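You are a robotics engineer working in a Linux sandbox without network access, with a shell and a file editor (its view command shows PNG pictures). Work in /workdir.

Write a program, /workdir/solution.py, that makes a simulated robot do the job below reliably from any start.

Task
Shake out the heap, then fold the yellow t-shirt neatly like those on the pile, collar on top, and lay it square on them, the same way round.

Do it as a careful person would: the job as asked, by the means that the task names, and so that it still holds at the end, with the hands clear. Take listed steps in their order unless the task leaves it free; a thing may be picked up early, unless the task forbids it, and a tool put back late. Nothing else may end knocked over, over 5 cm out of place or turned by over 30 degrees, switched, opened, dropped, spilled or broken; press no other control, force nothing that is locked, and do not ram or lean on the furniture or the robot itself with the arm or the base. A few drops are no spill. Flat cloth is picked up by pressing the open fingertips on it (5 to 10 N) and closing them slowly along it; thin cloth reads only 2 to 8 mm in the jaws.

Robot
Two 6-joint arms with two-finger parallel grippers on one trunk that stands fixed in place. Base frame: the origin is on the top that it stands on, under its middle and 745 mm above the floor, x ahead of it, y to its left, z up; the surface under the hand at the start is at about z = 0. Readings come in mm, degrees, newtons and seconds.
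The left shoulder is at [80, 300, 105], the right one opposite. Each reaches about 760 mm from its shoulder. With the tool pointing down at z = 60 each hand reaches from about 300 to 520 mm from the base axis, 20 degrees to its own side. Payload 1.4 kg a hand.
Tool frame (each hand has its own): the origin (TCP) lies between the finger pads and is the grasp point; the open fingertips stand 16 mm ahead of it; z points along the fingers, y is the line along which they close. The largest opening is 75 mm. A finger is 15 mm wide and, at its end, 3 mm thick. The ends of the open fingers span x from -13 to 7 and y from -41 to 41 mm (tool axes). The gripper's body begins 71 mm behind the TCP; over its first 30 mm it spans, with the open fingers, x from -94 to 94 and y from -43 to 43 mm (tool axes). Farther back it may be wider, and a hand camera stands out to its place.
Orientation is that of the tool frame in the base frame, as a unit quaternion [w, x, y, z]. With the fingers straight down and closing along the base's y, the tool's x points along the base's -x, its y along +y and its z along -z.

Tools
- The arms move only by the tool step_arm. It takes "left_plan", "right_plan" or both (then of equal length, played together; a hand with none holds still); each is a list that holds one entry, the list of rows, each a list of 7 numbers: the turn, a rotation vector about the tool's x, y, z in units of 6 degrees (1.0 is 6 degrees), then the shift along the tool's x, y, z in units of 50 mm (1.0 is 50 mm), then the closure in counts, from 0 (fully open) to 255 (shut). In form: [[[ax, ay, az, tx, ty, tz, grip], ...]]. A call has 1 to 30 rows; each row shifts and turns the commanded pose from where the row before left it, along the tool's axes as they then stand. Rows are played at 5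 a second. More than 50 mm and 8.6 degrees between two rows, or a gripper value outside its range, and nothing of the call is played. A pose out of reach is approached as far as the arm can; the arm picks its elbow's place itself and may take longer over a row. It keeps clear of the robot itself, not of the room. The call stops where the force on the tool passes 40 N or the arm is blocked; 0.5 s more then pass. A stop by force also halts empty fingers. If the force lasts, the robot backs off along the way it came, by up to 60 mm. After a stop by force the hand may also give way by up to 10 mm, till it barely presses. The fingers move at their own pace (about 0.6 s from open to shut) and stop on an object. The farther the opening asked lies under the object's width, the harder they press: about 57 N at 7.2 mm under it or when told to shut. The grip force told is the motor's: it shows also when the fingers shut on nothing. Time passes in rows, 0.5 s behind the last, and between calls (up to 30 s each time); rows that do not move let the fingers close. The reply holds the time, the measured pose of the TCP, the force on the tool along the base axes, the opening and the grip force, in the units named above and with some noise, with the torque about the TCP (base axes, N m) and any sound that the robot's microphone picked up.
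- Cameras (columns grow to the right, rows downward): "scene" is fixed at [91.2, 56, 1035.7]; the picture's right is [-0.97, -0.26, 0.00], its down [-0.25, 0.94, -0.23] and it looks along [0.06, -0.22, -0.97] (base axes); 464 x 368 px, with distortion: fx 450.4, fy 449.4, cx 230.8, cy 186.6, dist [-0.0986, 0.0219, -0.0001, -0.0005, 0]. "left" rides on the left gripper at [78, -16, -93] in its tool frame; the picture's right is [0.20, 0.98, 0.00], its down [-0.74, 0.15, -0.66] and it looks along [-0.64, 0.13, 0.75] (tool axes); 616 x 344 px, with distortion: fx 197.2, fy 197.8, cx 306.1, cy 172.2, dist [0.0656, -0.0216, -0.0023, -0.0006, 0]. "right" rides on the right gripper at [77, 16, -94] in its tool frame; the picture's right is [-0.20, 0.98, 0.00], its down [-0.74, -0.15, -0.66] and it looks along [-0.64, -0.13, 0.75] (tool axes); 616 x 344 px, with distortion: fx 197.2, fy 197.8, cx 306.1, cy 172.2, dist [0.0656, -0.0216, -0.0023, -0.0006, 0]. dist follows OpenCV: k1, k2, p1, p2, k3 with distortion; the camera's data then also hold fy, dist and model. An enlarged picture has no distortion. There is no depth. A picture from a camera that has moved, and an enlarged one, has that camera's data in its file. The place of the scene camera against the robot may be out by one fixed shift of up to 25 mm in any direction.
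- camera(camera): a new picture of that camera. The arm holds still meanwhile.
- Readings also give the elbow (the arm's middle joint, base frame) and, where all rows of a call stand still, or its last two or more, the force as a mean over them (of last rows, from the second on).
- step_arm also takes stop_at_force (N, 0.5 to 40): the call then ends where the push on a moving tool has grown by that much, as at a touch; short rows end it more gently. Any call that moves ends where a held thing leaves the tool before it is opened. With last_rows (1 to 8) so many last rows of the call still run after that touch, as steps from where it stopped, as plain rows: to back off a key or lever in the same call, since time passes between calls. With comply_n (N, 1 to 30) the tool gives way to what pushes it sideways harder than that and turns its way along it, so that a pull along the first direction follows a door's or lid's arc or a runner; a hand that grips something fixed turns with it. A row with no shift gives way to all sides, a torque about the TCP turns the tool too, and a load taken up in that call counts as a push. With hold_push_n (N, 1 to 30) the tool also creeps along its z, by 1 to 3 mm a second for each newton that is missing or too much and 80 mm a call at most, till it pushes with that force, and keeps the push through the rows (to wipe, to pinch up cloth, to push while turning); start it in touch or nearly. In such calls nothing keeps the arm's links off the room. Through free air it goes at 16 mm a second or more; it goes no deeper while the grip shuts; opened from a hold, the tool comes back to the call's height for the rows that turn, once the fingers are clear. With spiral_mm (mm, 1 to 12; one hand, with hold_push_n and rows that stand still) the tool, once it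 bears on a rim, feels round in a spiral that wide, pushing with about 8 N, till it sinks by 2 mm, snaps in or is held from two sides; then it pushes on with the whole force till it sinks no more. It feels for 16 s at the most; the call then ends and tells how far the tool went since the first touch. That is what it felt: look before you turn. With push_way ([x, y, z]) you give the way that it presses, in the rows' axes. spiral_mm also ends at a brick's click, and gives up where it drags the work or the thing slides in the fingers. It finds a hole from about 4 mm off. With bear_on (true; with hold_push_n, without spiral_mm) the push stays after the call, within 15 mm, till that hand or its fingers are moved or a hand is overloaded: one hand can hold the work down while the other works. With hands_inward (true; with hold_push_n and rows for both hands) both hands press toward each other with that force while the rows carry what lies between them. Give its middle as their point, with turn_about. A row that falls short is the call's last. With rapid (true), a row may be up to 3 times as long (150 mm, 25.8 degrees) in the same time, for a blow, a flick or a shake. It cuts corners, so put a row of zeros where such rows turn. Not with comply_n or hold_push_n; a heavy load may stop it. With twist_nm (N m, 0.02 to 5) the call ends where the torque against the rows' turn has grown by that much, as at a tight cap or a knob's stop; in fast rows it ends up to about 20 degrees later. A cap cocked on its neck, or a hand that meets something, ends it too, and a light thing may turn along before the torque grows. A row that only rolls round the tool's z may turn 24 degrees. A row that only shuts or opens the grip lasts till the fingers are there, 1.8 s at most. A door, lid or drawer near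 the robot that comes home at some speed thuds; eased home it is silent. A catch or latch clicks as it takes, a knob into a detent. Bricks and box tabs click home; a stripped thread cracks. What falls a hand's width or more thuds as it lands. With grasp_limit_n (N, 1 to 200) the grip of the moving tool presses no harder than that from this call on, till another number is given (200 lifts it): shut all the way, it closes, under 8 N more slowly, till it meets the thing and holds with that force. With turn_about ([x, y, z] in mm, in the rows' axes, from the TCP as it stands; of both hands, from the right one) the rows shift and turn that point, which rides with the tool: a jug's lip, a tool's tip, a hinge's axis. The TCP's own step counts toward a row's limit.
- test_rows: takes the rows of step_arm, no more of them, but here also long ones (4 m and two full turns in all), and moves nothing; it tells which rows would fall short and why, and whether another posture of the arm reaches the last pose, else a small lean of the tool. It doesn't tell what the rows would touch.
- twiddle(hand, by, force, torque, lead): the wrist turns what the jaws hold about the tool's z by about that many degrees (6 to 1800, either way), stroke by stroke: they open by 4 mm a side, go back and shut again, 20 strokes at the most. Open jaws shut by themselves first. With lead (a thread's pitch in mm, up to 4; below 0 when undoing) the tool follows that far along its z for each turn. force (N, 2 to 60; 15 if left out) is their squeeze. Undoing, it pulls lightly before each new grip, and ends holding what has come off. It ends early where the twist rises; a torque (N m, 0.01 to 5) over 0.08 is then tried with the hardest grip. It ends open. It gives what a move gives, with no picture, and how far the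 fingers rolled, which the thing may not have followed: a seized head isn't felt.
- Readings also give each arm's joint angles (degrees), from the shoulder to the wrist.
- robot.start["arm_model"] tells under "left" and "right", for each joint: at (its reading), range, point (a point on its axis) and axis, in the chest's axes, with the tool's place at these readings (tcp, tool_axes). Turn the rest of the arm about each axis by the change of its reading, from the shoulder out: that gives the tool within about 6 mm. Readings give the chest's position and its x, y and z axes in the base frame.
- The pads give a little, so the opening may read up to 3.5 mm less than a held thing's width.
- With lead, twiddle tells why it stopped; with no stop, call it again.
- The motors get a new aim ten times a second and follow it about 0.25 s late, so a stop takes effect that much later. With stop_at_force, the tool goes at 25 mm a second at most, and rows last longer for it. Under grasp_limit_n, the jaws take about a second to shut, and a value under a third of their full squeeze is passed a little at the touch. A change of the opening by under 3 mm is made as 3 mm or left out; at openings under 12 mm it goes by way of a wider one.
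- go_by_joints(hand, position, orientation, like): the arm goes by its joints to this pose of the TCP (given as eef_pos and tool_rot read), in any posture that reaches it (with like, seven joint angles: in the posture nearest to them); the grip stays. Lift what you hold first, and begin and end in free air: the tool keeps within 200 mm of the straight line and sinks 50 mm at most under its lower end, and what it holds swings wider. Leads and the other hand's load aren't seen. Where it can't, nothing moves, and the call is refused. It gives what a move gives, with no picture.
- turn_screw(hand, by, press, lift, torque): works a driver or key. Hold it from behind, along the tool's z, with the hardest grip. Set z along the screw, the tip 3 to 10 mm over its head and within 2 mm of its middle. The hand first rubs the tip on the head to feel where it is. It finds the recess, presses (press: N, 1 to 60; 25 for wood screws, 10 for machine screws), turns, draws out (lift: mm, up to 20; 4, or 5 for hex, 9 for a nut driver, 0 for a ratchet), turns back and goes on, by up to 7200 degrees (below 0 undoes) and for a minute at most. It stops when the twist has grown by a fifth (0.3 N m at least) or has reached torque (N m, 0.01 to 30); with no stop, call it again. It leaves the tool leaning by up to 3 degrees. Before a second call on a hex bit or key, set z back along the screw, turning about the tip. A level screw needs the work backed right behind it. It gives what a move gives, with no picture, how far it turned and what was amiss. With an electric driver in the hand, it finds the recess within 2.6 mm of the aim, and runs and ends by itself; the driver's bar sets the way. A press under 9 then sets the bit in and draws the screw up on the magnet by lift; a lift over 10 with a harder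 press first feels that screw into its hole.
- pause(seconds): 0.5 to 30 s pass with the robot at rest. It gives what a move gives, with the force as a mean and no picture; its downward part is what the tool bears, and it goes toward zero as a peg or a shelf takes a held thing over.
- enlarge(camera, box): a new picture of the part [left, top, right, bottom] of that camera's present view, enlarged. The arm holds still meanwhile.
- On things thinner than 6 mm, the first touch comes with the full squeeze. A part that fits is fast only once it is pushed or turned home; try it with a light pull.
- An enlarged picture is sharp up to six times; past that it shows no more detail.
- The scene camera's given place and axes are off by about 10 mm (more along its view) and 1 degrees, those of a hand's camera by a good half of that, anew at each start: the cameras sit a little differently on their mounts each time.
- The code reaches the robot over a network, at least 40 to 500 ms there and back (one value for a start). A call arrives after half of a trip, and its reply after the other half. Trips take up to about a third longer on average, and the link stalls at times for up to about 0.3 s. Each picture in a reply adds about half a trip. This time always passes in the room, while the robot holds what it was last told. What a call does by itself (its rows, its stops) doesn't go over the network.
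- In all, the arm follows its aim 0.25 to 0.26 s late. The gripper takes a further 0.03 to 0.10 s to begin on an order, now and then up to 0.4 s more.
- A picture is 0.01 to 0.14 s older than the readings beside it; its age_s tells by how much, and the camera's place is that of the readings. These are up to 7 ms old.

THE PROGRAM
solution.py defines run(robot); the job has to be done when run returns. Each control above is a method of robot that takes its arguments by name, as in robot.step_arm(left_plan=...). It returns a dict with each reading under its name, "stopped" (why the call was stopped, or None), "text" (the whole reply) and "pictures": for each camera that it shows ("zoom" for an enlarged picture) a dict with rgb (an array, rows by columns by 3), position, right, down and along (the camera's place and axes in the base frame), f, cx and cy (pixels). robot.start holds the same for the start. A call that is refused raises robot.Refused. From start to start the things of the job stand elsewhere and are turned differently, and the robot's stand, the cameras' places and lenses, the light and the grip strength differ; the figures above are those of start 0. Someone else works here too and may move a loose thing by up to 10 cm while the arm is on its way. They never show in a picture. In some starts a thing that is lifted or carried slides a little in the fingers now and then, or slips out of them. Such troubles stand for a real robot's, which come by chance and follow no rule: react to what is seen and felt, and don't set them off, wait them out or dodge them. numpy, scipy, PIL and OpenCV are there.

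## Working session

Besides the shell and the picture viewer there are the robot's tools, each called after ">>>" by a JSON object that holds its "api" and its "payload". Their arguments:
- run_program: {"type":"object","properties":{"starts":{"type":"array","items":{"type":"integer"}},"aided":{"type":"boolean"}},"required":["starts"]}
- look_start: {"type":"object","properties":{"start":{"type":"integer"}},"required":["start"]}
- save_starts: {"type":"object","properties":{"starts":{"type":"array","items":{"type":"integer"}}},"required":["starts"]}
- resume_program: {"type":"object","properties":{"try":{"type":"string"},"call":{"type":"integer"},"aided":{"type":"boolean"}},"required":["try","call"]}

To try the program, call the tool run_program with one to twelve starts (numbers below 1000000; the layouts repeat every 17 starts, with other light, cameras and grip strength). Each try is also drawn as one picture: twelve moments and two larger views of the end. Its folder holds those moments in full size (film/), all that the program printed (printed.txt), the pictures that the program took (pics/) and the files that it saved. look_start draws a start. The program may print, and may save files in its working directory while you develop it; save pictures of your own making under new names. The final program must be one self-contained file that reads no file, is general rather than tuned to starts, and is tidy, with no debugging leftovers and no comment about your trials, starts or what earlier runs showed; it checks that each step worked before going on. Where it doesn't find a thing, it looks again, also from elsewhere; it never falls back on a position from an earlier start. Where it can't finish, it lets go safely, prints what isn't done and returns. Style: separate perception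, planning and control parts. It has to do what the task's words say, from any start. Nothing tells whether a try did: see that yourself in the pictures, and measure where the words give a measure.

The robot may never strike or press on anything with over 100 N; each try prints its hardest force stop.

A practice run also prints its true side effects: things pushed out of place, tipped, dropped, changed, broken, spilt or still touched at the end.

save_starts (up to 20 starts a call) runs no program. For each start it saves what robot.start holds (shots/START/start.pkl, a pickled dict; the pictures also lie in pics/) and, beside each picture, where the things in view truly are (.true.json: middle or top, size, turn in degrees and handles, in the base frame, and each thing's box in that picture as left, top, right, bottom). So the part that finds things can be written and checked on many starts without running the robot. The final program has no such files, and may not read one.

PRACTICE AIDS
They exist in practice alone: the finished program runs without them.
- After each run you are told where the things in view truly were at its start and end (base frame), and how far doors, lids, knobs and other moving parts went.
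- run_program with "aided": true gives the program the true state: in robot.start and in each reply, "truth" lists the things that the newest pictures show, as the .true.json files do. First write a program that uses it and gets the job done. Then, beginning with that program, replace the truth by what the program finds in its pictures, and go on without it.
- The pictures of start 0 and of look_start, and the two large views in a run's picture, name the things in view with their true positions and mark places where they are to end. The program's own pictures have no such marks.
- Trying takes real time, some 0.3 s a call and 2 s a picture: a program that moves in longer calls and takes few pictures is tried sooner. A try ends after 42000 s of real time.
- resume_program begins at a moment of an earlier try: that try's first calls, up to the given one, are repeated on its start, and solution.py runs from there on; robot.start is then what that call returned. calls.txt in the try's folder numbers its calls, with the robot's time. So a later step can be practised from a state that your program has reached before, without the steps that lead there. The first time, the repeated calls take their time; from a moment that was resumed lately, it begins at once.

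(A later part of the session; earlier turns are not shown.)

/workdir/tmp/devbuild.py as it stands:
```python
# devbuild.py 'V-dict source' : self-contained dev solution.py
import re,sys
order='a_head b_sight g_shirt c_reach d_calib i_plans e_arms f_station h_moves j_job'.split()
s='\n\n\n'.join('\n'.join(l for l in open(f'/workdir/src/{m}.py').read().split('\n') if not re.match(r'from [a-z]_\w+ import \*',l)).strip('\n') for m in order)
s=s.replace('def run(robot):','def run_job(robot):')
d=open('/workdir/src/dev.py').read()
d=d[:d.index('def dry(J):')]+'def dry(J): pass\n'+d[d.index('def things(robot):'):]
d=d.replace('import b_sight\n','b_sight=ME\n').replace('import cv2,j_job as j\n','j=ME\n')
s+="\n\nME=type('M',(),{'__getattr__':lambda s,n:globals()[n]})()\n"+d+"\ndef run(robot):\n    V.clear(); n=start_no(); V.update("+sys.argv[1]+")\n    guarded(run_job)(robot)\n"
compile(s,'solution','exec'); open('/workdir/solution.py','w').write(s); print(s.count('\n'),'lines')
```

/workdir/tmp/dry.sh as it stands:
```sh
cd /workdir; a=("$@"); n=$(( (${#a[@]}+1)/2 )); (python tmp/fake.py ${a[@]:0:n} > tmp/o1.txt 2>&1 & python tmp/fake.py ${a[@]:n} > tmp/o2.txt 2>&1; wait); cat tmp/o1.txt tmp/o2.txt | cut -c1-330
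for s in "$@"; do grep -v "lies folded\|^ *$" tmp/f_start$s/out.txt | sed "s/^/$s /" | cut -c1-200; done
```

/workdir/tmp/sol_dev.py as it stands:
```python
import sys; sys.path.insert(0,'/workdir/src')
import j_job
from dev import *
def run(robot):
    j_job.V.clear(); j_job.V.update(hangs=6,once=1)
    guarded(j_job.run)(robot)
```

```bash
cd /workdir; cat src/i_plans.py
```

```text
from c_reach import *
from g_shirt import *
# =============================================================================
# Planning: grips, and the courses along which the cloth is carried
# =============================================================================
# A move is (grip, course); a course lists the fingertips' x, y and z and how far the cloth has been turned.

CORNER_INSET, OVERHANG, STROKE_ROOM, RELEASE_LEAN, TAUT, HEADWAY = 21.0, 15.0, 25.0, 45.0, 23.0, 35.0
# Ways to hold the folded shirt, best first: the hands' span, and how far the hand may turn on the side that was folded first
# and on the other. A hand that pinches aslant shifts the two halves against each other.
HOLDS = ((128, 9, 9), (128, 9, 18), (135, 9, 9), (120, 9, 9), (120, 9, 18), (135, 9, 18), (128, 9, 27), (128, 18, 18), (135, 18, 18),
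         (135, 27, 27), (150, 45, 45))
# Row by row as the fingers shut, the shares that are left of a grip's opening, sweep and roll.
CLOSING = np.array([(1, 1, 1), (0.85, 0.6, 0.4), (0.62, 0.35, 0.2), (0.4, 0.15, 0.05), (0.18, 0.03, 0), (0, 0.01, 0), (0, 0, 0)])
ARC = np.array([(0.08, 0.3), (0.3, 0.62), (0.5, 0.7), (0.7, 0.6), (0.92, 0.22), (1.0, 0.0)])


class Bite(NamedTuple):
    """How far in an edge is gripped, how far the hand dips for it, and the least that its layers read in the jaws."""
    depth: float
    dip: float
    gap: float


HEM, FLANK, PACKET = Bite(26, 1.5, 1.7), Bite(22, 2.0, 1.3), Bite(37, 8.5, 4.5)
DOUBLE_HEM, DOUBLE_FLANK = Bite(34, 6.0, 2.9), Bite(30, 4.5, 2.9)


class Grip:
    """A pinch whose fingertips come down on both sides of `point` and meet there."""
    sweep, dip, roll, skid, gap = 0.0, 0.0, 0.0, 0.0, EMPTY_GAP

    def __init__(self, point, outward, opening=42.0, slack=(-45, 45), z=0.0):
        self.point, self.outward, self.opening, self.slack, self.z = np.asarray(point, float), unit(outward), opening, slack, z

    def spins(self, hand):
        heading = bearing(self.point - foot(hand))
        return [heading + wrap(bearing(self.outward) + quarter - heading) for quarter in (90, -90)]

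    def sense(self, spin):
        return np.sign(direction(spin + 90) @ self.outward)

    def choices(self, cell, hand, spin):
        sense = self.sense(spin)
        return cell.choices(hand, at_height(self.point, self.z), spin, self.slack, [-sense * (self.dip + self.roll)],
                            stroke=(sense * self.sweep, sense * self.roll))

    def widening(self, closed):
        """How much farther the fingers must open to pass the edge when the pinch ends in this pose."""
        return obliquity(closed[3] - bearing(self.outward) - 90) if self.sweep else 1.0

    def width(self, closed):
        return min(self.opening * self.widening(closed), OPEN)

    def closing(self, closed, more_dip=0.0):
        """The poses from where the open fingers come down to where they are shut."""
        sense, sweep = self.sense(closed[3]), self.sweep * self.widening(closed)
        cants = (self.dip + more_dip + self.roll * (1 - CLOSING[:, 2:])) / self.widening(closed)
        poses = stroked(np.tile(closed, (len(CLOSING), 1)), sense * sweep * CLOSING[:, 1:2], sense * (self.dip + self.roll - cants))
        poses[:, :2] -= self.skid * (closed[4:] @ direction(closed[3])) * direction(closed[3])
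        return poses + sweep * np.radians(cants[0]) * CLOSING[:, :1] * UP


class Scoop(Grip):
    """A grip that takes all layers at an edge: one finger holds them down, the other sweeps in along the table.

    The hand dips towards the sweeping finger, and rolls farther that way as friction bends the wrist back.
    """
    roll, run_up = 6.0, 11.0

    def __init__(self, edge, outward, bite, slack=(-36, 36)):
        super().__init__(edge - bite.depth * unit(outward), outward, bite.depth + self.run_up, slack)
        self.sweep, self.dip, self.gap = self.opening / 2, bite.dip, bite.gap


class SlantScoop(Scoop):
    """A scoop that meets its edge aslant, and so must allow for the mm that the fingertips skid for each degree of tilt."""
    run_up, skid = 17.0, 0.25


def by_hand(grips):
    return dict(zip(SIDE, sorted(grips, key=lambda grip: -grip.point[1])))


def tip_grips(cloth, skirt, askew):
    """Pairs of grips at the tips of the outline, the likeliest to be the cuffs first.

    On a heap those are the outermost sharp tips, other than the collar, which juts out most boldly. A shirt that was held
    `askew`, by a cuff and the opposite corner of the hem, lies with its other cuff farthest ahead.
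    """
    tips = cloth.tips(45)
    if len(tips) < 2:
        raise Setback("the shirt shows no tips to hold it by")
    sharp = np.array([point for point, _, _ in tips[:max(sum(share < 0.345 for _, _, share in tips), 2)]])
    doubt = 40 * (np.linalg.norm(sharp - (cloth.tips(70) or tips)[0][0], axis=1) < 70)
    wanted = sharp[[(sharp[:, 1] - doubt).argmax(), (sharp[:, 1] + doubt).argmin()]]
    if skirt:
        wanted = skirt.place(CUFF * [[1, 1], [1, -1]])
    elif askew:
        far = max((point for point, _, _ in tips), key=lambda point: point[0])
        wanted = [far, max(wanted, key=lambda point: np.linalg.norm(point - far))]
    pairs = [pair for pair in itertools.combinations(tips, 2) if np.linalg.norm(pair[0][0] - pair[1][0]) > 120]
    pairs.sort(key=lambda pair: cdist(wanted, [pair[0][0], pair[1][0]]).min(1).sum())
    return [by_hand(Grip(point - 11 * outward, outward) for point, outward, _ in pair) for pair in pairs[:5]]


def corner_grip(cloth, frame, side, slack):
    """A grip at a corner of the hem; `slack` is how far the hand may turn towards and away from the flank."""
    corner, down, aside = frame.place([0, side * HALF_WIDTH]), frame.way([-1, 0]), frame.way([0, side])
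    near = [tip for tip, _, _ in cloth.tips(25) if np.linalg.norm(tip - corner) < 28]
    corner = near[0] if near else cloth.edge(corner, unit(down + aside))
    flank = cloth.edge(corner - 22 * down, aside, 3.0)
    return Scoop(cloth.edge(flank - 12 * aside, down, 3.0), down, HEM, side * np.array(slack))


def hem_grips(cloth, frame, slack):
    return dict(zip(SIDE, (corner_grip(cloth, frame, side, slack) for side in ((1, -1) if abs(frame.heading) < 120 else (-1, 1)))))


def flank_grips(cloth, frame, side):
    """Grips at both ends of a flank: at the hem and under the sleeve."""
    outward = frame.way([0, side])
    edge = cloth.edge(frame.place([225, side * HALF_WIDTH]), outward, 4.0, 30.0)
    return corner_grip(cloth, frame, side, (45, -45)), Scoop(edge, outward, HEM, (-45, 45))


def fold_line_grips(cloth, frame, side, inset):
    """Grips at the hem and at the shoulder, on the line along which that side is folded."""
    up = frame.way([1, 0])
    hem = cloth.edge(frame.place([0, side * (HEM_FOLD - 7)]), -up, 3.0)
    shoulder = cloth.edge(frame.place([407, side * (SIDE_FOLD - 4)]), up, 3.0)
    return Scoop(hem, -up, HEM._replace(depth=21)), Grip(shoulder - inset * up, frame.way([-0.35, side]))


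def fold_edge_grips(cloth, frame, side, slack):
    """Grips at both ends of a side's fold; the hands may turn by `slack`."""
    outward, hem = frame.way([0, side]), frame.local(cloth.edge(frame.place([0, side * (HEM_FOLD - 20)]), frame.way([-1, 0])))[0]
    edges = [cloth.edge(frame.place([u, side * fold_line(u)]), outward, 5.0, 30.0) for u in (hem + 13, 380)]
    return by_hand(Scoop(edge, outward, DOUBLE_FLANK, (-slack, slack)) for edge in edges)


def crosswise(frame):
    return abs(frame.heading) > 45


def fold_over(grip, target, z):
    """The move that carries a grip over the line halfway to its target."""
    share, rise = ARC.T[:, :, None]
    way = target - grip.point
    return grip, np.hstack([grip.point + share * way, rise * np.linalg.norm(way) / 2 + grip.z + share * (z - grip.z), 0 * share])


def side_fold(cloth, frame, side):
    """The moves that fold in what lies beyond one side's fold line, at the sleeve and nearest to the hem."""
    (u, v), outward, moves = (frame.local(cloth.outline) * [1, side]).T, frame.way([0, side]), []
    beyond = v - fold_line(u)
    for upper in (True, False):
        zone = u > CROSS_FOLD + 15 if upper else u < CROSS_FOLD - 45
        overhang = beyond[zone].max(initial=0)
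        if overhang > OVERHANG + 5 * (not upper):
            tip = u[zone & (beyond > overhang - min(40, 0.4 * overhang))]
            at = min((tip.min() + tip.max()) / 2, np.inf if upper else tip.min() + 22)
            edge = cloth.edge(frame.place([at, side * (fold_line(at) + overhang)]), outward)
            grip = Scoop(edge, outward, FLANK._replace(depth=np.clip(0.35 * overhang, FLANK.depth, 27)))
            held = frame.local(grip.point)
            wider, ahead = (((-7, 0), (-4, 15)) if crosswise(frame) else ((0, 0), (6, -13)))[upper]
            line = min(fold_line(at) + wider, side * held[1] - 14)
            moves.append(fold_over(grip, frame.place([held[0] + ahead, 2 * side * line - held[1]]), 13.0))
    return moves


def flanks(cloth, frame, u):
    """The v of both edges of a shirt whose sides are folded in."""
    edges = frame.local([cloth.edge(frame.place([u, side * fold_line(u)]), frame.way([0, side])) for side in (1, -1)])
    return np.clip(abs(edges[:, 1]), fold_line(u) - 8, fold_line(u) + 14) * [1, -1]


def end_grip(frame, edge, bite, slack):
    """A grip on one side of the folded shirt's lower end; the hand may turn by `slack` to make room for the other."""
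    return Scoop(edge, frame.way([-1, 0]), bite, np.sign(frame.local(edge)[1]) * np.array([27, -slack]))


def flank_grip(cloth, frame, side):
    """A grip near the hem that sweeps in aslant over the folded flank; on the robot's side the hand leans, and needs more depth."""
    outward = frame.way([0, side])
    u, inset, depth = (19, 11, 36) if outward[0] < -0.7 else (22, 0, DOUBLE_FLANK.depth)
    edge = cloth.edge(frame.place([u, side * HEM_FOLD]), outward, 4.0, 30.0) - inset * outward
    return SlantScoop(edge, frame.way([-1, side]), DOUBLE_FLANK._replace(depth=depth), side * np.array([9, -18]))


def cross_folds(cloth, frame, first):
    """Pairs of moves that lay the hem over to the shoulders and draw it taut, the best for the shirt's heading first.

    They aim towards the side that was folded `first`, since the hem springs towards the other one, whose flap lies loose.
    """
    edges = flanks(cloth, frame, 35.0)
    places = edges - [CORNER_INSET, -CORNER_INSET]
    at_hem = [end_grip(frame, cloth.edge(frame.place([0, v]), frame.way([-1, 0])), DOUBLE_HEM, 63) for v in places]
    options = [(at_hem, 425.0, 6.0), ([flank_grip(cloth, frame, side) for side in (1, -1)], 412.0, 13.0)]
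    options[1] = options[1][:2] + (V.get('aside', 13.0),)  # DEV
    for grips, hem, aside in options[::-1 if crosswise(frame) else 1]:
        held = frame.local([grip.point for grip in grips])
        yield [fold_over(grip, frame.place([hem - u, v - edges.mean() + 4 * side + first * aside]), 17.0)
               for grip, (u, v), side in zip(grips, held, (1, -1))]


def stacking(cloth, frame, first, pile, hold):
    """The moves that lift the folded shirt by its fold and lay it on the pile, its other face up."""
    span, *slacks = hold
    middle = flanks(cloth, frame, CROSS_FOLD + 45).mean()
    places = first * (span / 2 * np.array([1, -1]) + (2 if crosswise(frame) else -2))
    fold = frame.local([cloth.edge(frame.place([CROSS_FOLD, middle + v]), frame.way([-1, 0])) for v in places])[:, 0].mean()
    held, turn = fold + PACKET.depth, wrap(pile.heading + 180 - frame.heading)
    drop, end = LENGTH - held, held + (CROSS_FOLD - fold) / 2 - 9
    lift = [(*frame.place([held + ahead, middle]), z, 0) for ahead, z in ((8, 35), (55, 125), (80, PILE_TOP + drop + HEADWAY))]
    lay = [(*pile.place([end + ahead, 0]), PILE_TOP + z, turn)
           for ahead, z in ((drop + 30, drop + HEADWAY), (drop + 26, drop - 38), (0.63 * drop, 0.52 * drop), (50, 50), (0, 18))]
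    course = np.vstack([lift, np.linspace(lift[-1], lay[0], 5)[1:-1], lay])
    spreads = np.r_[1.0, np.full(len(course) - 1, 1 + TAUT / span)]
    aside = np.pad(spreads * direction(frame.heading + course[:, 3] + 90), ((0, 2), (0, 0))).T
    return [(end_grip(frame, frame.place([fold, middle + v]), PACKET, slack), course + v * aside) for v, slack in zip(places, slacks)]


def sequence(*stages):
    return {hand: [stage[hand] for stage in stages] for hand in stages[0]}


def pinches(cell, now, grips):
    """For each way round of the hands, the poses in which they can make their grips, as (cost, poses), cheapest first."""
    ways = [[(hand, grip.choices(cell, hand, spin)) for spin in grip.spins(hand)] for hand, grip in grips.items()]
    return [cell.matches(dict(choices), now) for choices in itertools.product(*ways)]


def approach(cell, now, poses, height=135.0):
    """Legs that bring the hands to a little above these poses."""
    for rise in (60, 40):
        up = cell.rows({**now, **poses}, {hand: [p + rise * UP] for hand, p in poses.items()}, (), 80, 20)
        legs = up and cell.route(now, {hand: up[hand][-1] for hand in poses}, height)
        if legs:
            return legs
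    raise NoWay(f"no clear path for the {' and '.join(poses)} hand")


def along_course(hand, closed, end, course):
    """Poses along a course, changing evenly from the one at the pinch to the one at its end."""
    travel = np.cumsum(np.linalg.norm(np.diff(np.vstack([closed[:3], course[:, :3]]), axis=0), axis=1))
    total, poses = course[-1, 3], []
    for (*point, turn), share in zip(course[:-1], travel / travel[-1]):
        heading = bearing(point[:2] - foot(hand))
        spin = (1 - share) * (closed[3] + turn) + share * (end[3] + turn - total)
        lean = (1 - share) * turned(closed[4:], turn) + share * turned(end[4:], turn - total)
        poses.append([*point, np.clip(spin, heading - 104, heading + 104), *lean])
    return np.vstack([on_tips(poses), end])


def leaving(held, way, opening, climb):
    """The poses of a hand that has opened towards one side, has stroked on that way, climbing, and has risen."""
    closing = tool_axes(held)[:, 1]
    ahead = np.r_[np.sign(closing[:2] @ way) * closing[:2], np.zeros(4)]
    return held + opening * (np.c_[[0.5, 0.96, 1.08]] * ahead + abs(closing[2]) / 2 * UP) + np.c_[[1 + climb / 2, 1.5 + climb, 46]] * UP


def releasing(cell, now, ways, gently):
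    """How far each hand opens, the paths on which they do, and the paths of the stroke and the rise, if there is room for them."""
    choices = itertools.product((38 if gently else 48, 34, 20, 8), repeat=len(ways))
    for choice in sorted(choices, key=lambda choice: -sum(choice) - min(choice)):
        openings = dict(zip(ways, choice))
        keys = {hand: leaving(now[hand], way, openings[hand], 10.0 * gently) for hand, way in ways.items()}
        opened = {hand: np.linspace(now[hand], poses[0], 4) for hand, poses in keys.items()}
        paths = cell.worst_strain(now, opened) < 1.3 and cell.rows(
            {**now, **{hand: poses[0] for hand, poses in keys.items()}}, {hand: poses[1:] for hand, poses in keys.items()}, (), 22.0, 20.0)
< truncated lines 272-375 >
...in (high - 85, high + 5) * lay.shakes]
        for shaking, (more, inward) in itertools.product((shakes, []) if shakes else ([],), LAY_SHIFTS):
            x, stages = lay.x + more, []
            for ahead, z in ((620, np.clip(lay.length + 35, 400, high)), (620, lay.length + 14), (620 - lay.sweep, lay.length - 18),
                             (min(x + 200, 770 - lay.sweep - 0.85 * lay.length), 158), (x + 55, 42), (x, 4)):
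                y = lay.y - inward + (ahead - x) * np.tan(np.radians(lay.slant))
                y = max(y, side * self.aside()) if z > 295 else y
                stages.append(self.pair([ahead, side * y], z, side * lay.slant))
            paths = self.cell.rows(now, sequence(*shaking, *stages), (), [120] * len(shaking) + [25, 40, 35] + [lay.pace] * 3, 24)
            if paths:
                return paths
        raise Setback("no way to lay the shirt down")


def draping(cell, now, hands):
    """Paths that lower hanging cloth over the middle of the table; a single hand draws it out towards its own side."""
    ways = [[(x, None, z), (380, None, 60)] for x, z in ((480, 255), (410, 145))] + [[(430, None, 120)]]
    if len(hands) == 1:
        ways = [[(400, 60, top), (360, -110, top), (340, 120, 130), (340, 250, 6)] for top in (300, 220, 150)] + ways
    for way in ways:
        keys = {hand: [holding(hand, np.array([x, now[hand][1] if y is None else y * SIDE[hand]]), z, now[hand][3],
                               SIDE[hand] != cell.open_side) for x, y, z in way] for hand in hands}
        paths = cell.rows(now, keys, (), 60, 20)
        if paths:
            return paths
    raise NoWay("no way to lay the shirt down")


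def lifts(cell, now, grips, widest):
    """Ways to hold the cloth up by two grips, best first, as (grips, poses at the pinch, paths, hang)."""
    between = grips["left"].point - grips["right"].point
    middle, turn = grips["left"].point - between / 2, wrap(90 - bearing(between))
    options = []
    for found in pinches(cell, now, grips):
        ranked = []
        for cost, closed in found:
            spins = {hand: np.clip(closed[hand][3] + turn, -35 * side - 85, -35 * side + 85) for hand, side in SIDE.items()}
            ranked.append((cost + sum(((spins[hand] - closed[hand][3] - turn) / 60)**2 for hand in SIDE), closed, spins))
        options += sorted(ranked, key=lambda option: option[0])[:25:8]
    for _, closed, spins in sorted(options, key=lambda option: option[0])[:8]:
        raised = {hand: p + 55 * UP for hand, p in closed.items()}
        for top, (x, z) in itertools.product(HANG_TOPS, ((480, 255), (410, 145))):
            hang = Hang(cell, max(np.linalg.norm(between) + (-15 if widest else 10), 180), spins, top)
            places = np.linspace([*middle, 55, -turn], [x, middle[1] / 2, z, -turn / 3], 2 + int(abs(turn) / 40))[1:]
            stages = [hang.pair(place[:2], *place[2:]) for place in places]
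            paths = cell.rows(closed, sequence(raised, *stages, hang.aloft(535, 330), hang.aloft(*top, widest)), (), 85, 22)
            if paths:
                yield grips, closed, paths, hang


# =============================================================================
# Planning: poses for looking and for being seen
# =============================================================================

PILE_RADIUS = 150.0


def park_pose(hand):
    return pose([450.0, 310.0 * SIDE[hand]], 120.0, 0.0, 68.0)


def showing_pose(cell, hand, tip, lean_bearing, camera, other):
    """A pose that shows the fingertips to the camera past the gripper's body, or None."""
    heading = bearing(tip[:2] - foot(hand))
    grid = np.array([(heading + spin, heading + way, size) for spin in range(-90, 91, 30) for way in range(-160, 161, 20)
                     for size in range(30, 81, 8)])
    poses = on_tips(np.c_[np.tile(tip, (len(grid), 1)), grid[:, 0], (grid[:, 2] * direction(grid[:, 1])).T])
    sight = np.einsum("nij,i->nj", tool_axes(poses), unit(camera - tip))
    clear = np.degrees(np.arccos(-sight[:, 2])) > np.where(sight[:, 0] < -0.2, 62, 50)
    lowest = (cell.obstacle(hand, poses)[0][:, 3:8, 2] - BALL_RADII[3:8]).min(1)
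    fine = clear & (lowest > tip[2] + 25) & (cell.strain(hand, poses, other) < 0.5)
    fine &= cell.strain(hand, poses - 65 * UP, other) < 0.5
    cost = grid[:, 2] / 20 + abs(grid[:, 1] - heading - lean_bearing) / 50 + abs(grid[:, 0] - heading) / 120
    return poses[fine][cost[fine].argmin()] if fine.any() else None


def camera_angles(cell, hand, poses, points):
    """For each pose, the lines from the hand's camera to the points, and how far down and aside they lie in its view."""
    sights = points - cell.obstacle(hand, poses)[0][:, None, CAMERA_BALL]
    x, y, z = np.moveaxis(sights @ tool_axes(poses), -1, 0)
    return sights, np.degrees(np.arctan2(0.2 * SIDE[hand] * y - x, z)), np.degrees(np.arctan2(abs(y), np.hypot(x, z)))


def viewing_poses(cell, hand, point, radius, other):
    """Poses in which the hand's camera has a circle in view beyond the fingertips, the steepest view first."""
    heading = bearing(point - foot(hand))
    grid = np.reshape(np.meshgrid(range(-150, 101, 50), range(-150, 151, 50), (170, 230, 290, 350), range(-90, 91, 45),
                                  range(0, 61, 15), range(-30, 31, 15)), (6, -1)).T
    poses = np.c_[point + turned(grid[:, :2], heading), grid[:, 2], heading + grid[:, 3], turned(grid[:, 4:], heading)]
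    poses = poses[cell.strain(hand, poses, other) < 0.2]
    sights, down, aside = camera_angles(cell, hand, poses, at_height(point + radius * direction(np.arange(0, 360, 45)).T, PILE_TOP))
    beyond = np.maximum.reduce([2 * (2 - down), down - 42, aside - 44, 0 * down]).max(1)
    middle = sights.mean(1)
    return poses[np.argsort(np.hypot(*middle[:, :2].T) / -middle[:, 2] + beyond / 8)][:30:3]


def survey_poses(cell, hand, now, points, outward, count):
    """A tour of poses, as unlike as can be, from which the hand's camera looks down on a corner of the shirt's edge."""
    poses = np.random.default_rng(0).uniform([130, -220, 80, -105, -45, -45], [570, 360, 190, 105, 45, 45], (8000, 6))
    poses[:, 1] *= SIDE[hand]
    poses[:, 3] += np.degrees(np.arctan2(*(poses[:, :2] - foot(hand)).T[::-1]))
    poses = poses[cell.strain(hand, poses, cell.obstacle(OTHER[hand], now[OTHER[hand]])) == 0]
    sights, down, aside = camera_angles(cell, hand, poses, points)
    shown = (down > 2) & (down < np.where(aside > 28, 75, 35)) & (aside < 52)
    shown &= np.linalg.norm(sights, axis=-1) < -2.2 * sights[..., 2]
    worth = np.linalg.eigvalsh(np.einsum("np,pi,pj->nij", shown, outward[:, :2], outward[:, :2])) @ [1.0, 0.1]
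    poses = poses[np.argsort(-worth)[:np.clip((worth > 12).sum(), 60, 300)]]
    angles = joint_angles(hand, poses[:, :3], tool_axes(poses))[0]
    apart, chosen, tour = cdist(angles, angles), [0], [0]
    while len(chosen) < count:
        chosen.append(apart[chosen].min(0).argmax())
    while len(tour) < count:
        tour.append(min(set(chosen) - set(tour), key=apart[tour[-1]].item))
    return poses[tour]


# =============================================================================
# Planning: sliding the pile
# =============================================================================

BOARD, GYRATION = np.array([270.0, 220.0]), 115.0
STAND_OFF, PUSH_CANTS, PUSH_LENGTH, PUSH_LAG = 35.0, (24.0, 17.0, 10.0), 190.0, 8.0


def pile_places(cloth, frame, pile):
    """Places beside the folded shirt to which the pile could be slid, best first; it is turned to spare the hands some turning."""
    side = np.sign(pile.place(FOLDED_MIDDLE)[1] - cloth.centre[1])
    square = pile.heading - wrap(pile.heading, 180)
    heading = pile.heading + np.clip(square + np.clip(wrap(frame.heading + 180 - square) / 4 - 4, -20, 20) - pile.heading, -24, 24)
    corners = FOLDED_MIDDLE + BOARD / 2 * [[1, 1], [1, -1], [-1, 1], [-1, -1]]
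    for turn, ahead, room in itertools.product((0, 15, -15), (0, 30, -30), (15, 50)):
        x = 390 + 25 * direction(heading)[0] + ahead
        breadth = abs(Frame([x, 0], heading + turn, FOLDED_MIDDLE).place(corners)[:, 1]).max()
        yield Frame([x, side * ((cloth.outline[:, 1] * side).max() + breadth + room)], heading + turn, FOLDED_MIDDLE)


def clearing(cloth, pile, side):
    """Moves to choose from that draw a shirt off the pile, which stands on that side; none if it lies clear of the board."""
    points = np.argwhere(cloth.inside[::15, ::15] > 14) * 15 + MAP_ORIGIN
    beyond = (abs(pile.local(points) - FOLDED_MIDDLE) - BOARD / 2).max(1)
    if not (beyond < 10).any():
        return []
    on_top = sorted(points[beyond < -45], key=lambda point: -side * point[1])[:24:6]
    beside = points[beyond > 45][np.argsort(beyond[beyond > 45])][:24:6]
    grips = [Grip(point, (0, side), slack=(-90, 90), z=z) for part, z in ((on_top, PILE_TOP + 6), (beside, 0.0)) for point in part]
    y = np.clip(pile.place(FOLDED_MIDDLE)[1] - side * 400, -220, 220)
    return [[fold_over(grip, np.array([340, y]), 40.0)] for grip in grips]


def slide_corner(start, goal):
    """Where the pile's middle turns on its way round the front of the arm's foot."""
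    ends = [frame.place(FOLDED_MIDDLE) for frame in (start, goal)]
    outer = max(ends, key=lambda point: abs(point[1]))
    return np.array([np.clip(290.0, outer[0], max(ends[0][0], ends[1][0])), outer[1]])


def gliding(cell, hand, tips, spins, cants):
    """Poses that take the fingertips through these points, one pose a row, in the easiest of several ways.

    Each way has its own list of spins, one for each point, and its own cant.
    """
    options = []
    for way, cant in zip(spins, cants):
        found = [cell.choices(hand, tip, spin, cants=[cant]) for tip, spin in zip(tips, way)]
        if all(len(poses) for poses, _ in found):
            options.append((sum(costs[0] for _, costs in found), np.array([poses[0, 0] for poses, _ in found])))
    if not options:
        raise NoWay("no way to slide the pile")
    keys = min(options, key=lambda option: option[0])[1]
    rows = np.r_[0, np.cumsum(spacing({hand: keys}, 15.0, 5.0) + 1e-6)]
    ticks = np.r_[0.0, 0.08, 0.16, 0.28, 0.5, np.linspace(min(1, rows[-1]), rows[-1], 1 + int(rows[-1]))]
    return resample(keys, np.interp(ticks, rows, range(len(keys))))


def dragging(cell, hand, start, goal):
    """Poses that press on the pile's middle and take it from one frame to another."""
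    first, corner, last = start.place(FOLDED_MIDDLE), slide_corner(start, goal), goal.place(FOLDED_MIDDLE)
    travel = np.r_[0, np.cumsum(np.linalg.norm(np.diff([first, corner, last], axis=0), axis=1) + 1e-6)]
    shares = np.linspace(0, 1, 2 + int(travel[-1] / 45))
    points = resample(np.array([first, corner, last]), np.interp(shares * travel[-1], travel, range(3)))
    spins = bearing(points.mean(0) - foot(hand)) + np.c_[-60:61:30] + (shares - 0.5) * wrap(goal.heading - start.heading)
    return gliding(cell, hand, at_height(points, PILE_TOP), spins, np.zeros(5))


def heading_after(heading, lever, shift):
    """The board's heading once a fingertip at that lever from its middle has pushed it by `shift`."""
    for _ in range(12):
        heading += np.degrees(turned(lever, heading + 90) @ shift / 12 / (GYRATION**2 + lever @ lever))
    return heading


def passes_foot(start, goal):
    """Whether the board keeps off the plate of the arm's foot on the straight way between two frames."""
    first, last = start.place(FOLDED_MIDDLE), goal.place(FOLDED_MIDDLE)
    corners = [(96.0, y * np.sign(last[1])) for y in (200, 300, 400)]
    frames = [Frame(first + share * (last - first), start.heading + share * wrap(goal.heading - start.heading))
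              for share in np.linspace(0, 0.9, 19)]
    room = [(abs(frame.local(corners)) - BOARD / 2).max(1).min() for frame in frames]
    return min(room) > min(22, room[0] - 2)


def waypoint(pile, home):
    """The frame to which the pile is pushed next: its home, or a place ahead of that on the way round the arm's foot.

    On that way the board is turned so that the edge which is pushed faces where it goes. The aim is a little short of
    home, since the hands cannot push the board back from far ahead.
    """
    here, there = pile.place(FOLDED_MIDDLE), home.place(FOLDED_MIDDLE)
    if abs(here[1]) > abs(there[1]) - 40 or passes_foot(pile, home):
        return Frame(there - [8, 0], home.heading, FOLDED_MIDDLE)
    places = there + np.c_[30:260:10] * [1, 0]
    goals = [Frame(place, home.heading + np.clip(wrap(bearing(place - here) - 90 - home.heading, 180), -17, 17), FOLDED_MIDDLE)
             for place in places]
    return next((goal for goal in goals if passes_foot(pile, goal)), goals[-1])


def push_strokes(pile, target):
    """Pushes on the board's edge towards a frame, best first, as the fingertips' points and headings, and the frame reached."""
    way = pile.local(target.place(FOLDED_MIDDLE)) - FOLDED_MIDDLE
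    nearest = 90 * round(bearing(way) / 90)
    for side, slant in itertools.product((nearest, nearest + 90 * np.sign(bearing(way) - nearest)), (25, 10)):
        inward, course = direction(side), direction(np.clip(bearing(way), side - slant, side + slant))
        length = way @ course / max(np.ceil(way @ course / PUSH_LENGTH), 1)
        if unit(way) @ course < 0.65:
            continue
        middle, turn = pile.place(FOLDED_MIDDLE + length * course), np.clip(wrap(target.heading - pile.heading), -length / 9, length / 9)
        goal, edge = Frame(middle, pile.heading + turn, FOLDED_MIDDLE), abs(BOARD @ direction(side + 90)) / 2 - 32
        contacts = FOLDED_MIDDLE - inward * BOARD / 2 + np.c_[-edge:edge:5] * direction(side + 90)
        ends = [heading_after(pile.heading, contact - FOLDED_MIDDLE, goal.place(contact) - pile.place(contact)) for contact in contacts]
        errors = abs(np.array(ends) - goal.heading)
        for k in np.argsort(errors)[:(errors < errors.min() + 14).sum():3]:
            end = Frame(middle, ends[k], FOLDED_MIDDLE)
            stroke = np.linspace(pile.place(contacts[k]), end.place(contacts[k] + PUSH_LAG * inward), 4)
            yield (np.vstack([pile.place(contacts[k] - STAND_OFF * inward), stroke]),
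                   side + np.r_[pile.heading, np.linspace(pile.heading, end.heading, 4)], end)


def pushing(cell, hands, strokes):
    """The first push that a hand can make with its fingertips ahead of its body, as (hand, poses, direction, frame reached)."""
    for (points, headings, end), cant, hand in itertools.product(strokes, PUSH_CANTS, hands):
        arm = bearing(points.mean(0) - foot(hand))
        spins = [headings - headings[2] + arm + wrap(headings[2] + quarter - arm) for quarter in (-90, 90)]
        with contextlib.suppress(NoWay):
            return hand, gliding(cell, hand, at_height(points, 0.0), spins, (cant, -cant)), direction(headings[-1]), end
    raise NoWay("no way to push the pile")
```

```bash
cd /workdir; cp tmp/sol_dev.py solution.py; (timeout 570 bash tmp/dry.sh 0 1 2 3 4 5 6 7 8 9 10 11 12 13 14 15 16) 2>&1 | tail -60
```

```text
(no output)
```

```bash
cd /workdir; ps aux | grep fake | head; cat tmp/o1.txt tmp/o2.txt | cut -c1-330; cat tmp/fake.py | head -80
```

```text
agent    19213  0.0  0.0   4320  2640 ?        S    23:02   0:00 grep fake
import sys,os,pickle,json,time,importlib.util,numpy as np
from scipy.spatial.transform import Rotation
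class Fake:
    class Refused(Exception): pass
    def __init__(s,n):
        n=n if os.path.exists(f'/workdir/shots/{n}') else n%17
        s.start=pickle.load(open(f'/workdir/shots/{n}/start.pkl','rb')); s.start['truth']=json.load(open(f'/workdir/shots/{n}/pics/000_scene.true.json'))['things']; s.r=dict(s.start); s.r['text']=''
    def step_arm(s,rapid=False,**kw):
        s.r=dict(s.r); s.r['pictures']={}; s.r['stopped']=None
        for h in ('left','right'):
            if h+'_plan' not in kw: continue
            p=np.array(s.r[h+'_eef_pos']);R=Rotation.from_quat(s.r[h+'_tool_rot'],scalar_first=True); rows=np.array(kw[h+'_plan'][0]); assert len(rows)<=30
            for w in rows:
                assert np.linalg.norm(w[:3])*6<=8.6*(3 if rapid else 1) and np.linalg.norm(w[3:6])<=(3 if rapid else 1),w
                p=p+R.apply(w[3:6]*50);R=R*Rotation.from_rotvec(w[:3]*6,degrees=True)
            if 'stop_at_force' in kw and (p+R.apply([0,0,16]))[2]<0: p[2]-=(p+R.apply([0,0,16]))[2]-1; s.r['stopped']='stopped in row 3'
            s.r[h+'_eef_pos']=p.tolist();s.r[h+'_tool_rot']=R.as_quat(scalar_first=True).tolist();s.r[h+'_finger_gap']=max(5,round(75*(1-w[6]/255),1))
            s.r[h+'_contact_force']=[0,0,max(0,3*(-(p+R.apply([0,0,16]))[2]))]
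        s.r['time_s']=round(s.r['time_s']+0.6+0.2*len(rows),1); return s.r
    def go_by_joints(s,**k): return s.r
    def pause(s,seconds): return s.r
    def camera(s,camera): return dict(text='',stopped=None,truth=s.start['truth'],pictures={camera:s.start['pictures'][camera]})
    def enlarge(s,camera,box): return dict(text='',stopped=None,truth=s.start['truth'],pictures={'zoom':s.start['pictures'][camera]})
if __name__=='__main__':
    sp=importlib.util.spec_from_file_location('sol','/workdir/solution.py');m=importlib.util.module_from_spec(sp);sp.loader.exec_module(m)
    for n in map(int,sys.argv[1:]):
        d=f'/workdir/tmp/f_start{n}';os.system('rm -rf '+d);os.makedirs(d,exist_ok=True);os.chdir(d);f=Fake(n);t=time.time()
        so=sys.stdout;sys.stdout=open('out.txt','w');m.run(f);sys.stdout=so
        L=open('log.txt').read(); print(n,'sim',f.r['time_s'],'cpu',round(time.time()-t,1),[l.strip()[:110] for l in L.strip().split('\n') if 'solution.py' in l or 'Error' in l or 'etback' in l])
```

```bash
cd /workdir; for s in $(seq 0 16); do echo "== $s $(stat -c %y tmp/f_start$s/log.txt | cut -c12-19) $(wc -l < tmp/f_start$s/log.txt) $(tail -1 tmp/f_start$s/out.txt | cut -c1-150)"; grep -h "Setback\|Error\|NoWay" tmp/f_start$s/log.txt | cut -c1-160 | head -4; done
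```

```text
== 0 22:54:37 332                                                                                                                                                       
== 1 22:55:08 344                                                                                                                                                       
== 2 22:55:35 320                                                                                                                                                       
== 3 22:56:07 374                                                                                                                                                       
== 4 22:58:03 368                                                                                                                                                       
== 5 23:01:01 334                                                                                                                                                       
== 6 23:01:58 249 
== 7 11:41:24 390                                                                                                                                                       
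== 8 11:41:43 320                                                                                                                                                       
== 9 22:54:17 380                                                                                                                                                       
== 10 22:56:33 366                                                                                                                                                       
== 11 22:57:19 347                                                                                                                                                       
== 12 22:59:05 339                                                                                                                                                       
== 13 22:59:32 357                                                                                                                                                       
== 14 23:01:57 396                                                                                                                                                       
== 15 23:02:15 253 
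== 16 11:39:25 386                                                                                                                                                       
```

```bash
cd /workdir; uptime; for s in 0 1 2 3 4 5 9 10 11 12 13 14; do echo "== $s $(grep -v '^ *$' tmp/f_start$s/out.txt | tail -1 | cut -c1-100)"; grep -h "goal\|take" tmp/f_start$s/log.txt | tail -3 | cut -c1-260; done; cat src/dev.py
```

```text
 23:02:45 up 1 day,  8:34,  0 users,  load average: 1.65, 1.81, 1.10
== 0 The shirt lies folded on the pile.
# goal [ 365.1 -265.1] -185.32877426272972
# goal [ 365.1 -300.1] -185.32877426272972
# take {'left': array([396.2,  48.5,  15.7, -95.3,  11.1, -37.2]), 'right': array([383.6, -93.1,  16.4, -86.3,  13.4,  16.9])} {'right': array([ 440.3, -387.9,   84.1,  -86.1,   16.3,   25.2]), 'left': array([ 452.7, -218. ,   79.8, -104.1,   23.2,  -55.3])}
== 1 The shirt lies folded on the pile.
# take {'left': array([ 190.9,   57.3,   15.8, -102.3,    4.1,  -37.7]), 'right': array([184.7, -67. ,  16.4, 104.7,   4.5,  30.1])} {'left': array([546.6,  34.5,  32.4, -93.3,  15.9, -37. ]), 'right': array([ 539.2, -100.3,   31.8,   65.7,   19.7,   43.8])}
# goal [ 365.1 -251.7] -184.26927781957687
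# take {'left': array([399.6,  54.5,  15.7,  77.6,   6.5, -38.3]), 'right': array([390.2, -86.9,  16.3,  95.6,  13.3,  13.4])} {'right': array([ 445. , -340.6,   84.9,   57.6,   12.8,   20.3]), 'left': array([ 460.4, -172. ,   80.7,   57.6,    9. ,  -53.1])}
== 2 The shirt lies folded on the pile.
# take {'left': array([ 188.2,   68.6,   15.8, -104.5,    2.6,  -37.9]), 'right': array([177.3, -54.7,  16.4, 102.5,   5.6,  29.9])} {'left': array([542.5,  32.3,  32.4, -95.5,  14.5, -37.5]), 'right': array([ 530.7, -100. ,   32.8,   63.5,   17.8,   35.8])}
# goal [ 365.1 -247.6] 174.89358790881454
# take {'left': array([ 398.3,   63.9,   15.7, -103.4,    5.7,  -38.4]), 'right': array([386.2, -77.2,  16.3,  94.6,  13.5,  13.1])} {'right': array([ 443.3, -335.7,   84.9,   57.8,   12.8,   20.3]), 'left': array([ 455.3, -168.4,   82. ,  -86.2,   21.1,  -46.
== 3 The shirt lies folded on the pile.
# take {'left': array([377.3, 149.8,  16.5, -57.2,  -2.3, -15.8]), 'right': array([279.2, 142.8,  15.5,  50.8,  33.4,  24.4])} {'left': array([ 349.3, -172.5,   33.1,   50.8,    1.3,  -26.9]), 'right': array([ 246.9, -184.3,   28.5,  -54.2,   24.9,   47.5])}
# goal [413.8 147.2] 17.94389464048352
# take {'left': array([236.1, -48.7,  14.8,   6.8,  45.4,  -9.2]), 'right': array([376.2, -52. ,  15.5, -11.2,  -2.8, -14.2])} {'left': array([291.5, 196.8,  79.1, -79.2,  53.2, -22.4]), 'right': array([346.8,  40.4,  79.5, -61.2,  34.3,  37.2])}
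== 4 The shirt lies folded on the pile.
# take {'left': array([367.9, 142.4,  16.5, -58.7,  -2.7, -15.7]), 'right': array([269. , 138.1,  15.5,  49.3,  34. ,  23.5])} {'left': array([ 331.3, -179. ,   33.1,   49.3,    0.6,  -26.9]), 'right': array([ 230.6, -188.6,   30.4,  -64.7,   15.4,   47.1])}
# goal [413.9 140.2] 17.325679410676372
# take {'left': array([227. , -54.2,  16.2,   4.3,  29. , -12.4]), 'right': array([365.3, -65.2,  15.8, -31.7, -11. , -10.2])} {'left': array([299.6, 196.5,  79.5, -84. ,  50.2, -18.9]), 'right': array([343.9,  36. ,  79.4, -48. ,  27.7,  41. ])}
== 5 The shirt lies folded on the pile.
# take {'left': array([206.7,  72.7,  15.8, -99.3,   6. , -37.5]), 'right': array([189.2, -49.8,  16.1,  98.7,   7. ,  33.4])} {'left': array([556.3,  11.4,  32.4, -82.3,  22.7, -33.3]), 'right': array([ 538.2, -118.7,   32.3,   59.7,   22.2,   38. ])}
# goal [ 365.2 -276.6] 173.46554533816635
# take {'left': array([ 422.2,   62.8,   15.7, -100.1,    7.9,  -38. ]), 'right': array([394. , -95.9,  15.5, -73.1,  13.9,   4.2])} {'right': array([ 438.1, -371.1,   84.9, -122. ,    8.5,   13.6]), 'left': array([ 452.4, -181.6,   79.8, -113. ,   14.3,  -58.
== 9 The shirt lies folded on the pile.
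# take {'left': array([362.4, 160.7,  16.5, -56.8,  -2.2, -15.8]), 'right': array([264.3, 153. ,  15.5,  51.2,  33.3,  24.6])} {'left': array([ 337.4, -161.1,   33.1,   42.2,   -2.7,  -26.8]), 'right': array([ 234.5, -174.1,   28.3,  -53.8,   22.2,   50.9])}
# goal [414.7 140.8] 9.032402836917441
# take {'left': array([225.8, -33.1,  14.8, -29.4,  31.2, -34.2]), 'right': array([365.4, -44.6,  16.1, 150.6, -14.1,  -8.7])} {'left': array([311.2, 206.4,  82.8, -44.8,  34.1, -33.8]), 'right': array([329.2,  48.2,  78.1, 135.2,  65. ,   3.1])}
== 10 The shirt lies folded on the pile.
# take {'left': array([369.8, 150.6,  16.5, -59.1,  -2.9, -15.7]), 'right': array([270.8, 146.9,  15.5,  48.9,  34.2,  23.2])} {'left': array([ 330.7, -170.7,   33.1,   48.9,    0.4,  -26.9]), 'right': array([ 229.8, -179.3,   30.4,  -65.1,   15.7,   47. ])}
# goal [413.9 148.9] 17.162237180877185
# take {'left': array([225.3, -40. ,  15.3, -32.4,  26. , -33.7]), 'right': array([364.3, -58.9,  16.3, 147.6, -17.9,  -5.8])} {'left': array([296. , 195.9,  82. , -44.3,  46.9, -20.6]), 'right': array([341.8,  43.1,  77.6, 153.7,  64.3,  21.8])}
== 11 The shirt lies folded on the pile.
# take {'left': array([ 176.3,   76.9,   16.4, -105.1,    4.3,  -30.2]), 'right': array([166.6, -47. ,  15.8, 110.9,  -1.6,  37.9])} {'left': array([530. ,  38.4,  32.4, -96.1,  14.1, -37.7]), 'right': array([517.4, -92.7,  33.5,  62.9,  14.6,  28.5])}
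# goal [ 365.1 -250.6] 174.41335066300007
# take {'left': array([386.3,  67.2,  15.7,  74.7,   4.5, -38.6]), 'right': array([369.5, -73.4,  16.3,  92.7,  13.9,  12.7])} {'right': array([ 443.2, -335. ,   84.9,   58.3,   12.6,   20.4]), 'left': array([ 456.8, -166.3,   80.7,   58.3,    9.6,  -53. ])}
== 12 The shirt lies folded on the pile.
# take {'left': array([ 199.7,   56.3,   15.4, -102. ,    3.4,  -41.6]), 'right': array([192.4, -67. ,  16.5,  96. ,   9.4,  25.1])} {'left': array([553.1,  34.4,  32. , -84. ,  22.1, -37.9]), 'right': array([547.2, -97. ,  32.7,  84. ,  21.3,  29.9])}
# goal [ 365.1 -285.9] 175.21106147732786
# take {'left': array([ 411.3,   56.4,   15.7, -102.2,    6.6,  -38.2]), 'right': array([402.3, -84.9,  16.3, -84.2,  13.2,  13.4])} {'right': array([ 440.2, -372.5,   84.1,  -85.9,   16.5,   21.2]), 'left': array([ 454.2, -202.9,   79.8, -112.9,   14.5,  -58.
== 13 The shirt lies folded on the pile.
# take {'left': array([ 199.7,   66.1,   15.8, -104.4,    2.7,  -37.9]), 'right': array([188.8, -57.6,  16.4, 102.6,   5.6,  29.9])} {'left': array([551.8,  29. ,  32.7, -86.4,  20. , -30.8]), 'right': array([ 541.3, -103.7,   31.8,   63.6,   21.3,   43. ])}
# goal [ 365.2 -256.6] 173.4788458798222
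# take {'left': array([413.5,  61.1,  15.7,  75.2,   4.8, -38.5]), 'right': array([398. , -79.6,  16.3,  93.2,  13.8,  12.8])} {'right': array([ 443. , -341.7,   84.9,   57.7,   12.8,   20.3]), 'left': array([ 458.4, -173.1,   80.7,   57.7,    9. ,  -53.1])}
== 14 The shirt lies folded on the pile.
# take {'left': array([365.7, 150.3,  16.5, -55.8,  -1.9, -15.8]), 'right': array([267.5, 140.5,  15.5,  52.2,  32.8,  25.2])} {'left': array([ 345.5, -172.5,   33.1,   52.2,    2. ,  -26.8]), 'right': array([ 242.6, -185.8,   28.5,  -52.8,   26.1,   45. ])}
# goal [413.8 146.3] 17.971212941214972
# take {'left': array([228.7, -49.4,  16. ,   6.9,  33.5, -10.6]), 'right': array([366.4, -52.8,  15.8, -29.1,  -3.6, -14.6])} {'left': array([293.3, 194.6,  81.1, -70. ,  45.6, -25.9]), 'right': array([342.4,  42.5,  78.5, -34. ,  60. ,  17.4])}
import os,time,json,pickle,sys,traceback
import numpy as np
np.set_printoptions(precision=1,suppress=True,linewidth=220)
def start_no():
    import re
    return int(re.search(r'start(\d+)',os.getcwd()).group(1))
class Log:
    """wraps robot: logs every call to log.txt"""
    def __init__(s,robot):
        s._r=robot; s.start=robot.start; s.Refused=robot.Refused; s.t0=time.time(); s.n=0; s.f=open('log.txt','w'); s.truth=robot.start.get('truth'); s.recs=open('recs.pkl','wb')
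    def note(s,*a):
        print('#',*a,file=s.f,flush=True)
    def keep(s,*a):
        with open('keep.pkl','ab') as f: pickle.dump((s.n,)+a,f)
    def show(s,name,rgb,marks=(),lines=()):
        import cv2
        name=name or s.name
        im=np.ascontiguousarray(rgb[120:,420:1380][::-1,::-1,::-1]); cv2.imwrite(f'map_{s.n:03d}_{name}.png',im)
        with open('maps.pkl','ab') as f: pickle.dump((f'map_{s.n:03d}_{name}.png',marks,lines,s.truth),f)
    probing=False; name='x'; stage='0'
    def trace(s): s.note(traceback.format_exc())
    def job(s,J):
        import b_sight
        s.scene_probe=lambda name: s.show('p'+s.stage,b_sight.TableMap([J.station.scene()]).rgb); dry(J)
    def things(s): return things(s)
    def close_ups(s,J,name='above'):
        import cv2,j_job as j
        c=J.pile.place(j.FOLDED_MIDDLE); h=J.pile_hand
        try:
            v=J.station.view_from_above(h,c,125.); s.keep('view',name,vars(v))
            cv2.imwrite(f'probe_6_{name}.jpg',v.rgb[...,::-1]); name=='above' and J.station.stand_clear(h)
        except j.Setback: pass
    def probe(s,name,hands,scene=False):
        if not s.probing or s.stage=='1': return
        import cv2
        for h in hands:
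            im=s.camera(camera=h)['pictures'][h]['rgb']; cv2.imwrite(f'probe_{s.stage}_{name}_{h}.jpg',im[...,::-1])
        if scene: s.scene_probe(name)
    def __getattr__(s,name):
        fn=getattr(s._r,name)
        def call(**kw):
            r=fn(**kw); s.n+=1
            o=f"{s.n} {name} real={time.time()-s.t0:.0f} t={r.get('time_s')} "+' '.join(f'{k}={len(v[0]) if k.endswith("plan") else v}' for k,v in kw.items())
            for h in ('left','right'):
                if h+'_plan' in kw and h+'_eef_pos' in r:
                    o+=f" | {h[0]} {np.round(r[h+'_eef_pos'],1).tolist()} F={np.round(r[h+'_contact_force']).astype(int).tolist()} gap={r[h+'_finger_gap']}"
            if r.get('stopped'): o+=' STOP '+r['stopped'][:90]
            ex=[l for l in r['text'].split('\n') if not l.startswith(('left_','right_','left joints','right joints','hardest','stops so','chest','time_s','taken','stopped')) and 'times' not in l]
            if ex: o+=' TEXT '+'; '.join(ex)
            if r.get('truth') and r.get('pictures'):
                s.truth=r['truth']
                for t in r['truth']:
                    if 'yellow' in t['name']: o+=f" TRUE own={np.array(t['own_corners']).astype(int).tolist()} neck={np.array(t['neck']).astype(int).tolist()} open={t['lies_open']} top={t['top_z']}"
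            print(o,file=s.f,flush=True)
            pickle.dump((s.n,name,kw,{k:v for k,v in r.items() if k!='pictures'}),s.recs); s.recs.flush()
            return r
        return call
    def shirt(s):
        return [t for t in s.truth if 'yellow' in t['name']][0]
def guarded(fn):
    def run(robot):
        r=Log(robot)
        try: fn(r)
        except Exception: r.note(traceback.format_exc())
        print(' '*2500)
    return run
def stream(f):
    f=open(f,'rb'); o=[]
    while True:
        try:o.append(pickle.load(f))
        except EOFError: return o
def dry(J):
    """in a dry run, the looks give a made-up shirt near the expected place"""
    if 'tmp' not in os.getcwd(): return
    sys.path.insert(0,'/workdir/tmp'); import lm,j_job as j
    rng=np.random.default_rng(start_no()); g=lm.side_of(start_no())
    t=[t for t in J.station.robot.start['truth'] if 'pink' in t['name']] or [dict(centre=[55,583],yaw=-104)]; home=j.Frame(np.array(t[0]['centre'][:2]),t[0]['yaw']+90,j.FOLDED_MIDDLE)
    flips=[0]
    def jog(F,k=1): return j.Frame(F.place([200,0])+rng.normal(0,8*k,2),F.heading+rng.normal(0,2.5*k),[200,0])
    def locate(points,guess,*a):
        name=J.station.robot.name; J.shape=points; flips[0]+=name=='flank'
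        J.station.park(); J.frame=jog(guess,.2 if a else 1); J.cloth=lm.synth(j.pattern() if name=='flank' else j.pattern(end=295) if points is j.SKIRT else points if np.ptp(points[:,0])<350 else j.pattern([k for k in (1,-1) if (points[:,1]*k).max()<120]),J.frame,name=='hem' and (g>0)^(flips[0]%2==1)); J.station.robot.note('located',name); J.fit=.95; return .95
    def see_top(place):
        abs(place[1])<380 and J.station.stand_clear(J.pile_hand); (abs(place[1])>380 or start_no()%2) and J.station.view_from_above(J.pile_hand,place); return lm.synth(j.FOLDED,jog(J.pile,.3) if J.pile else home,True)
    J.station.robot.scene_probe=lambda n:0; j.match=lambda c,p,guess,*a:(jog(guess,.4),.9); j.find_skirt=lambda c,f:f
    J.locate=locate; J.see_top=see_top; j.Cloth.has_left=lambda *a:False; j.Calibration.add_survey=lambda *a:0
    import f_station; j.patch_in=f_station.patch_in=lambda v,*a:(2e4*(v.position[1]*g>0),home.place(j.FOLDED_MIDDLE))
def things(robot):
    return [(t['name'][7:10],*t['centre'][:2],t.get('yaw',t.get('top_z'))) for t in robot.truth or []]
```

```bash
cd /workdir; python tmp/devbuild.py 'hangs=6,once=1' && cp solution.py tmp/sol_042_dev.py && rm -rf tmp/src042 && cp -r src tmp/src042
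```

```text
2457 lines
```

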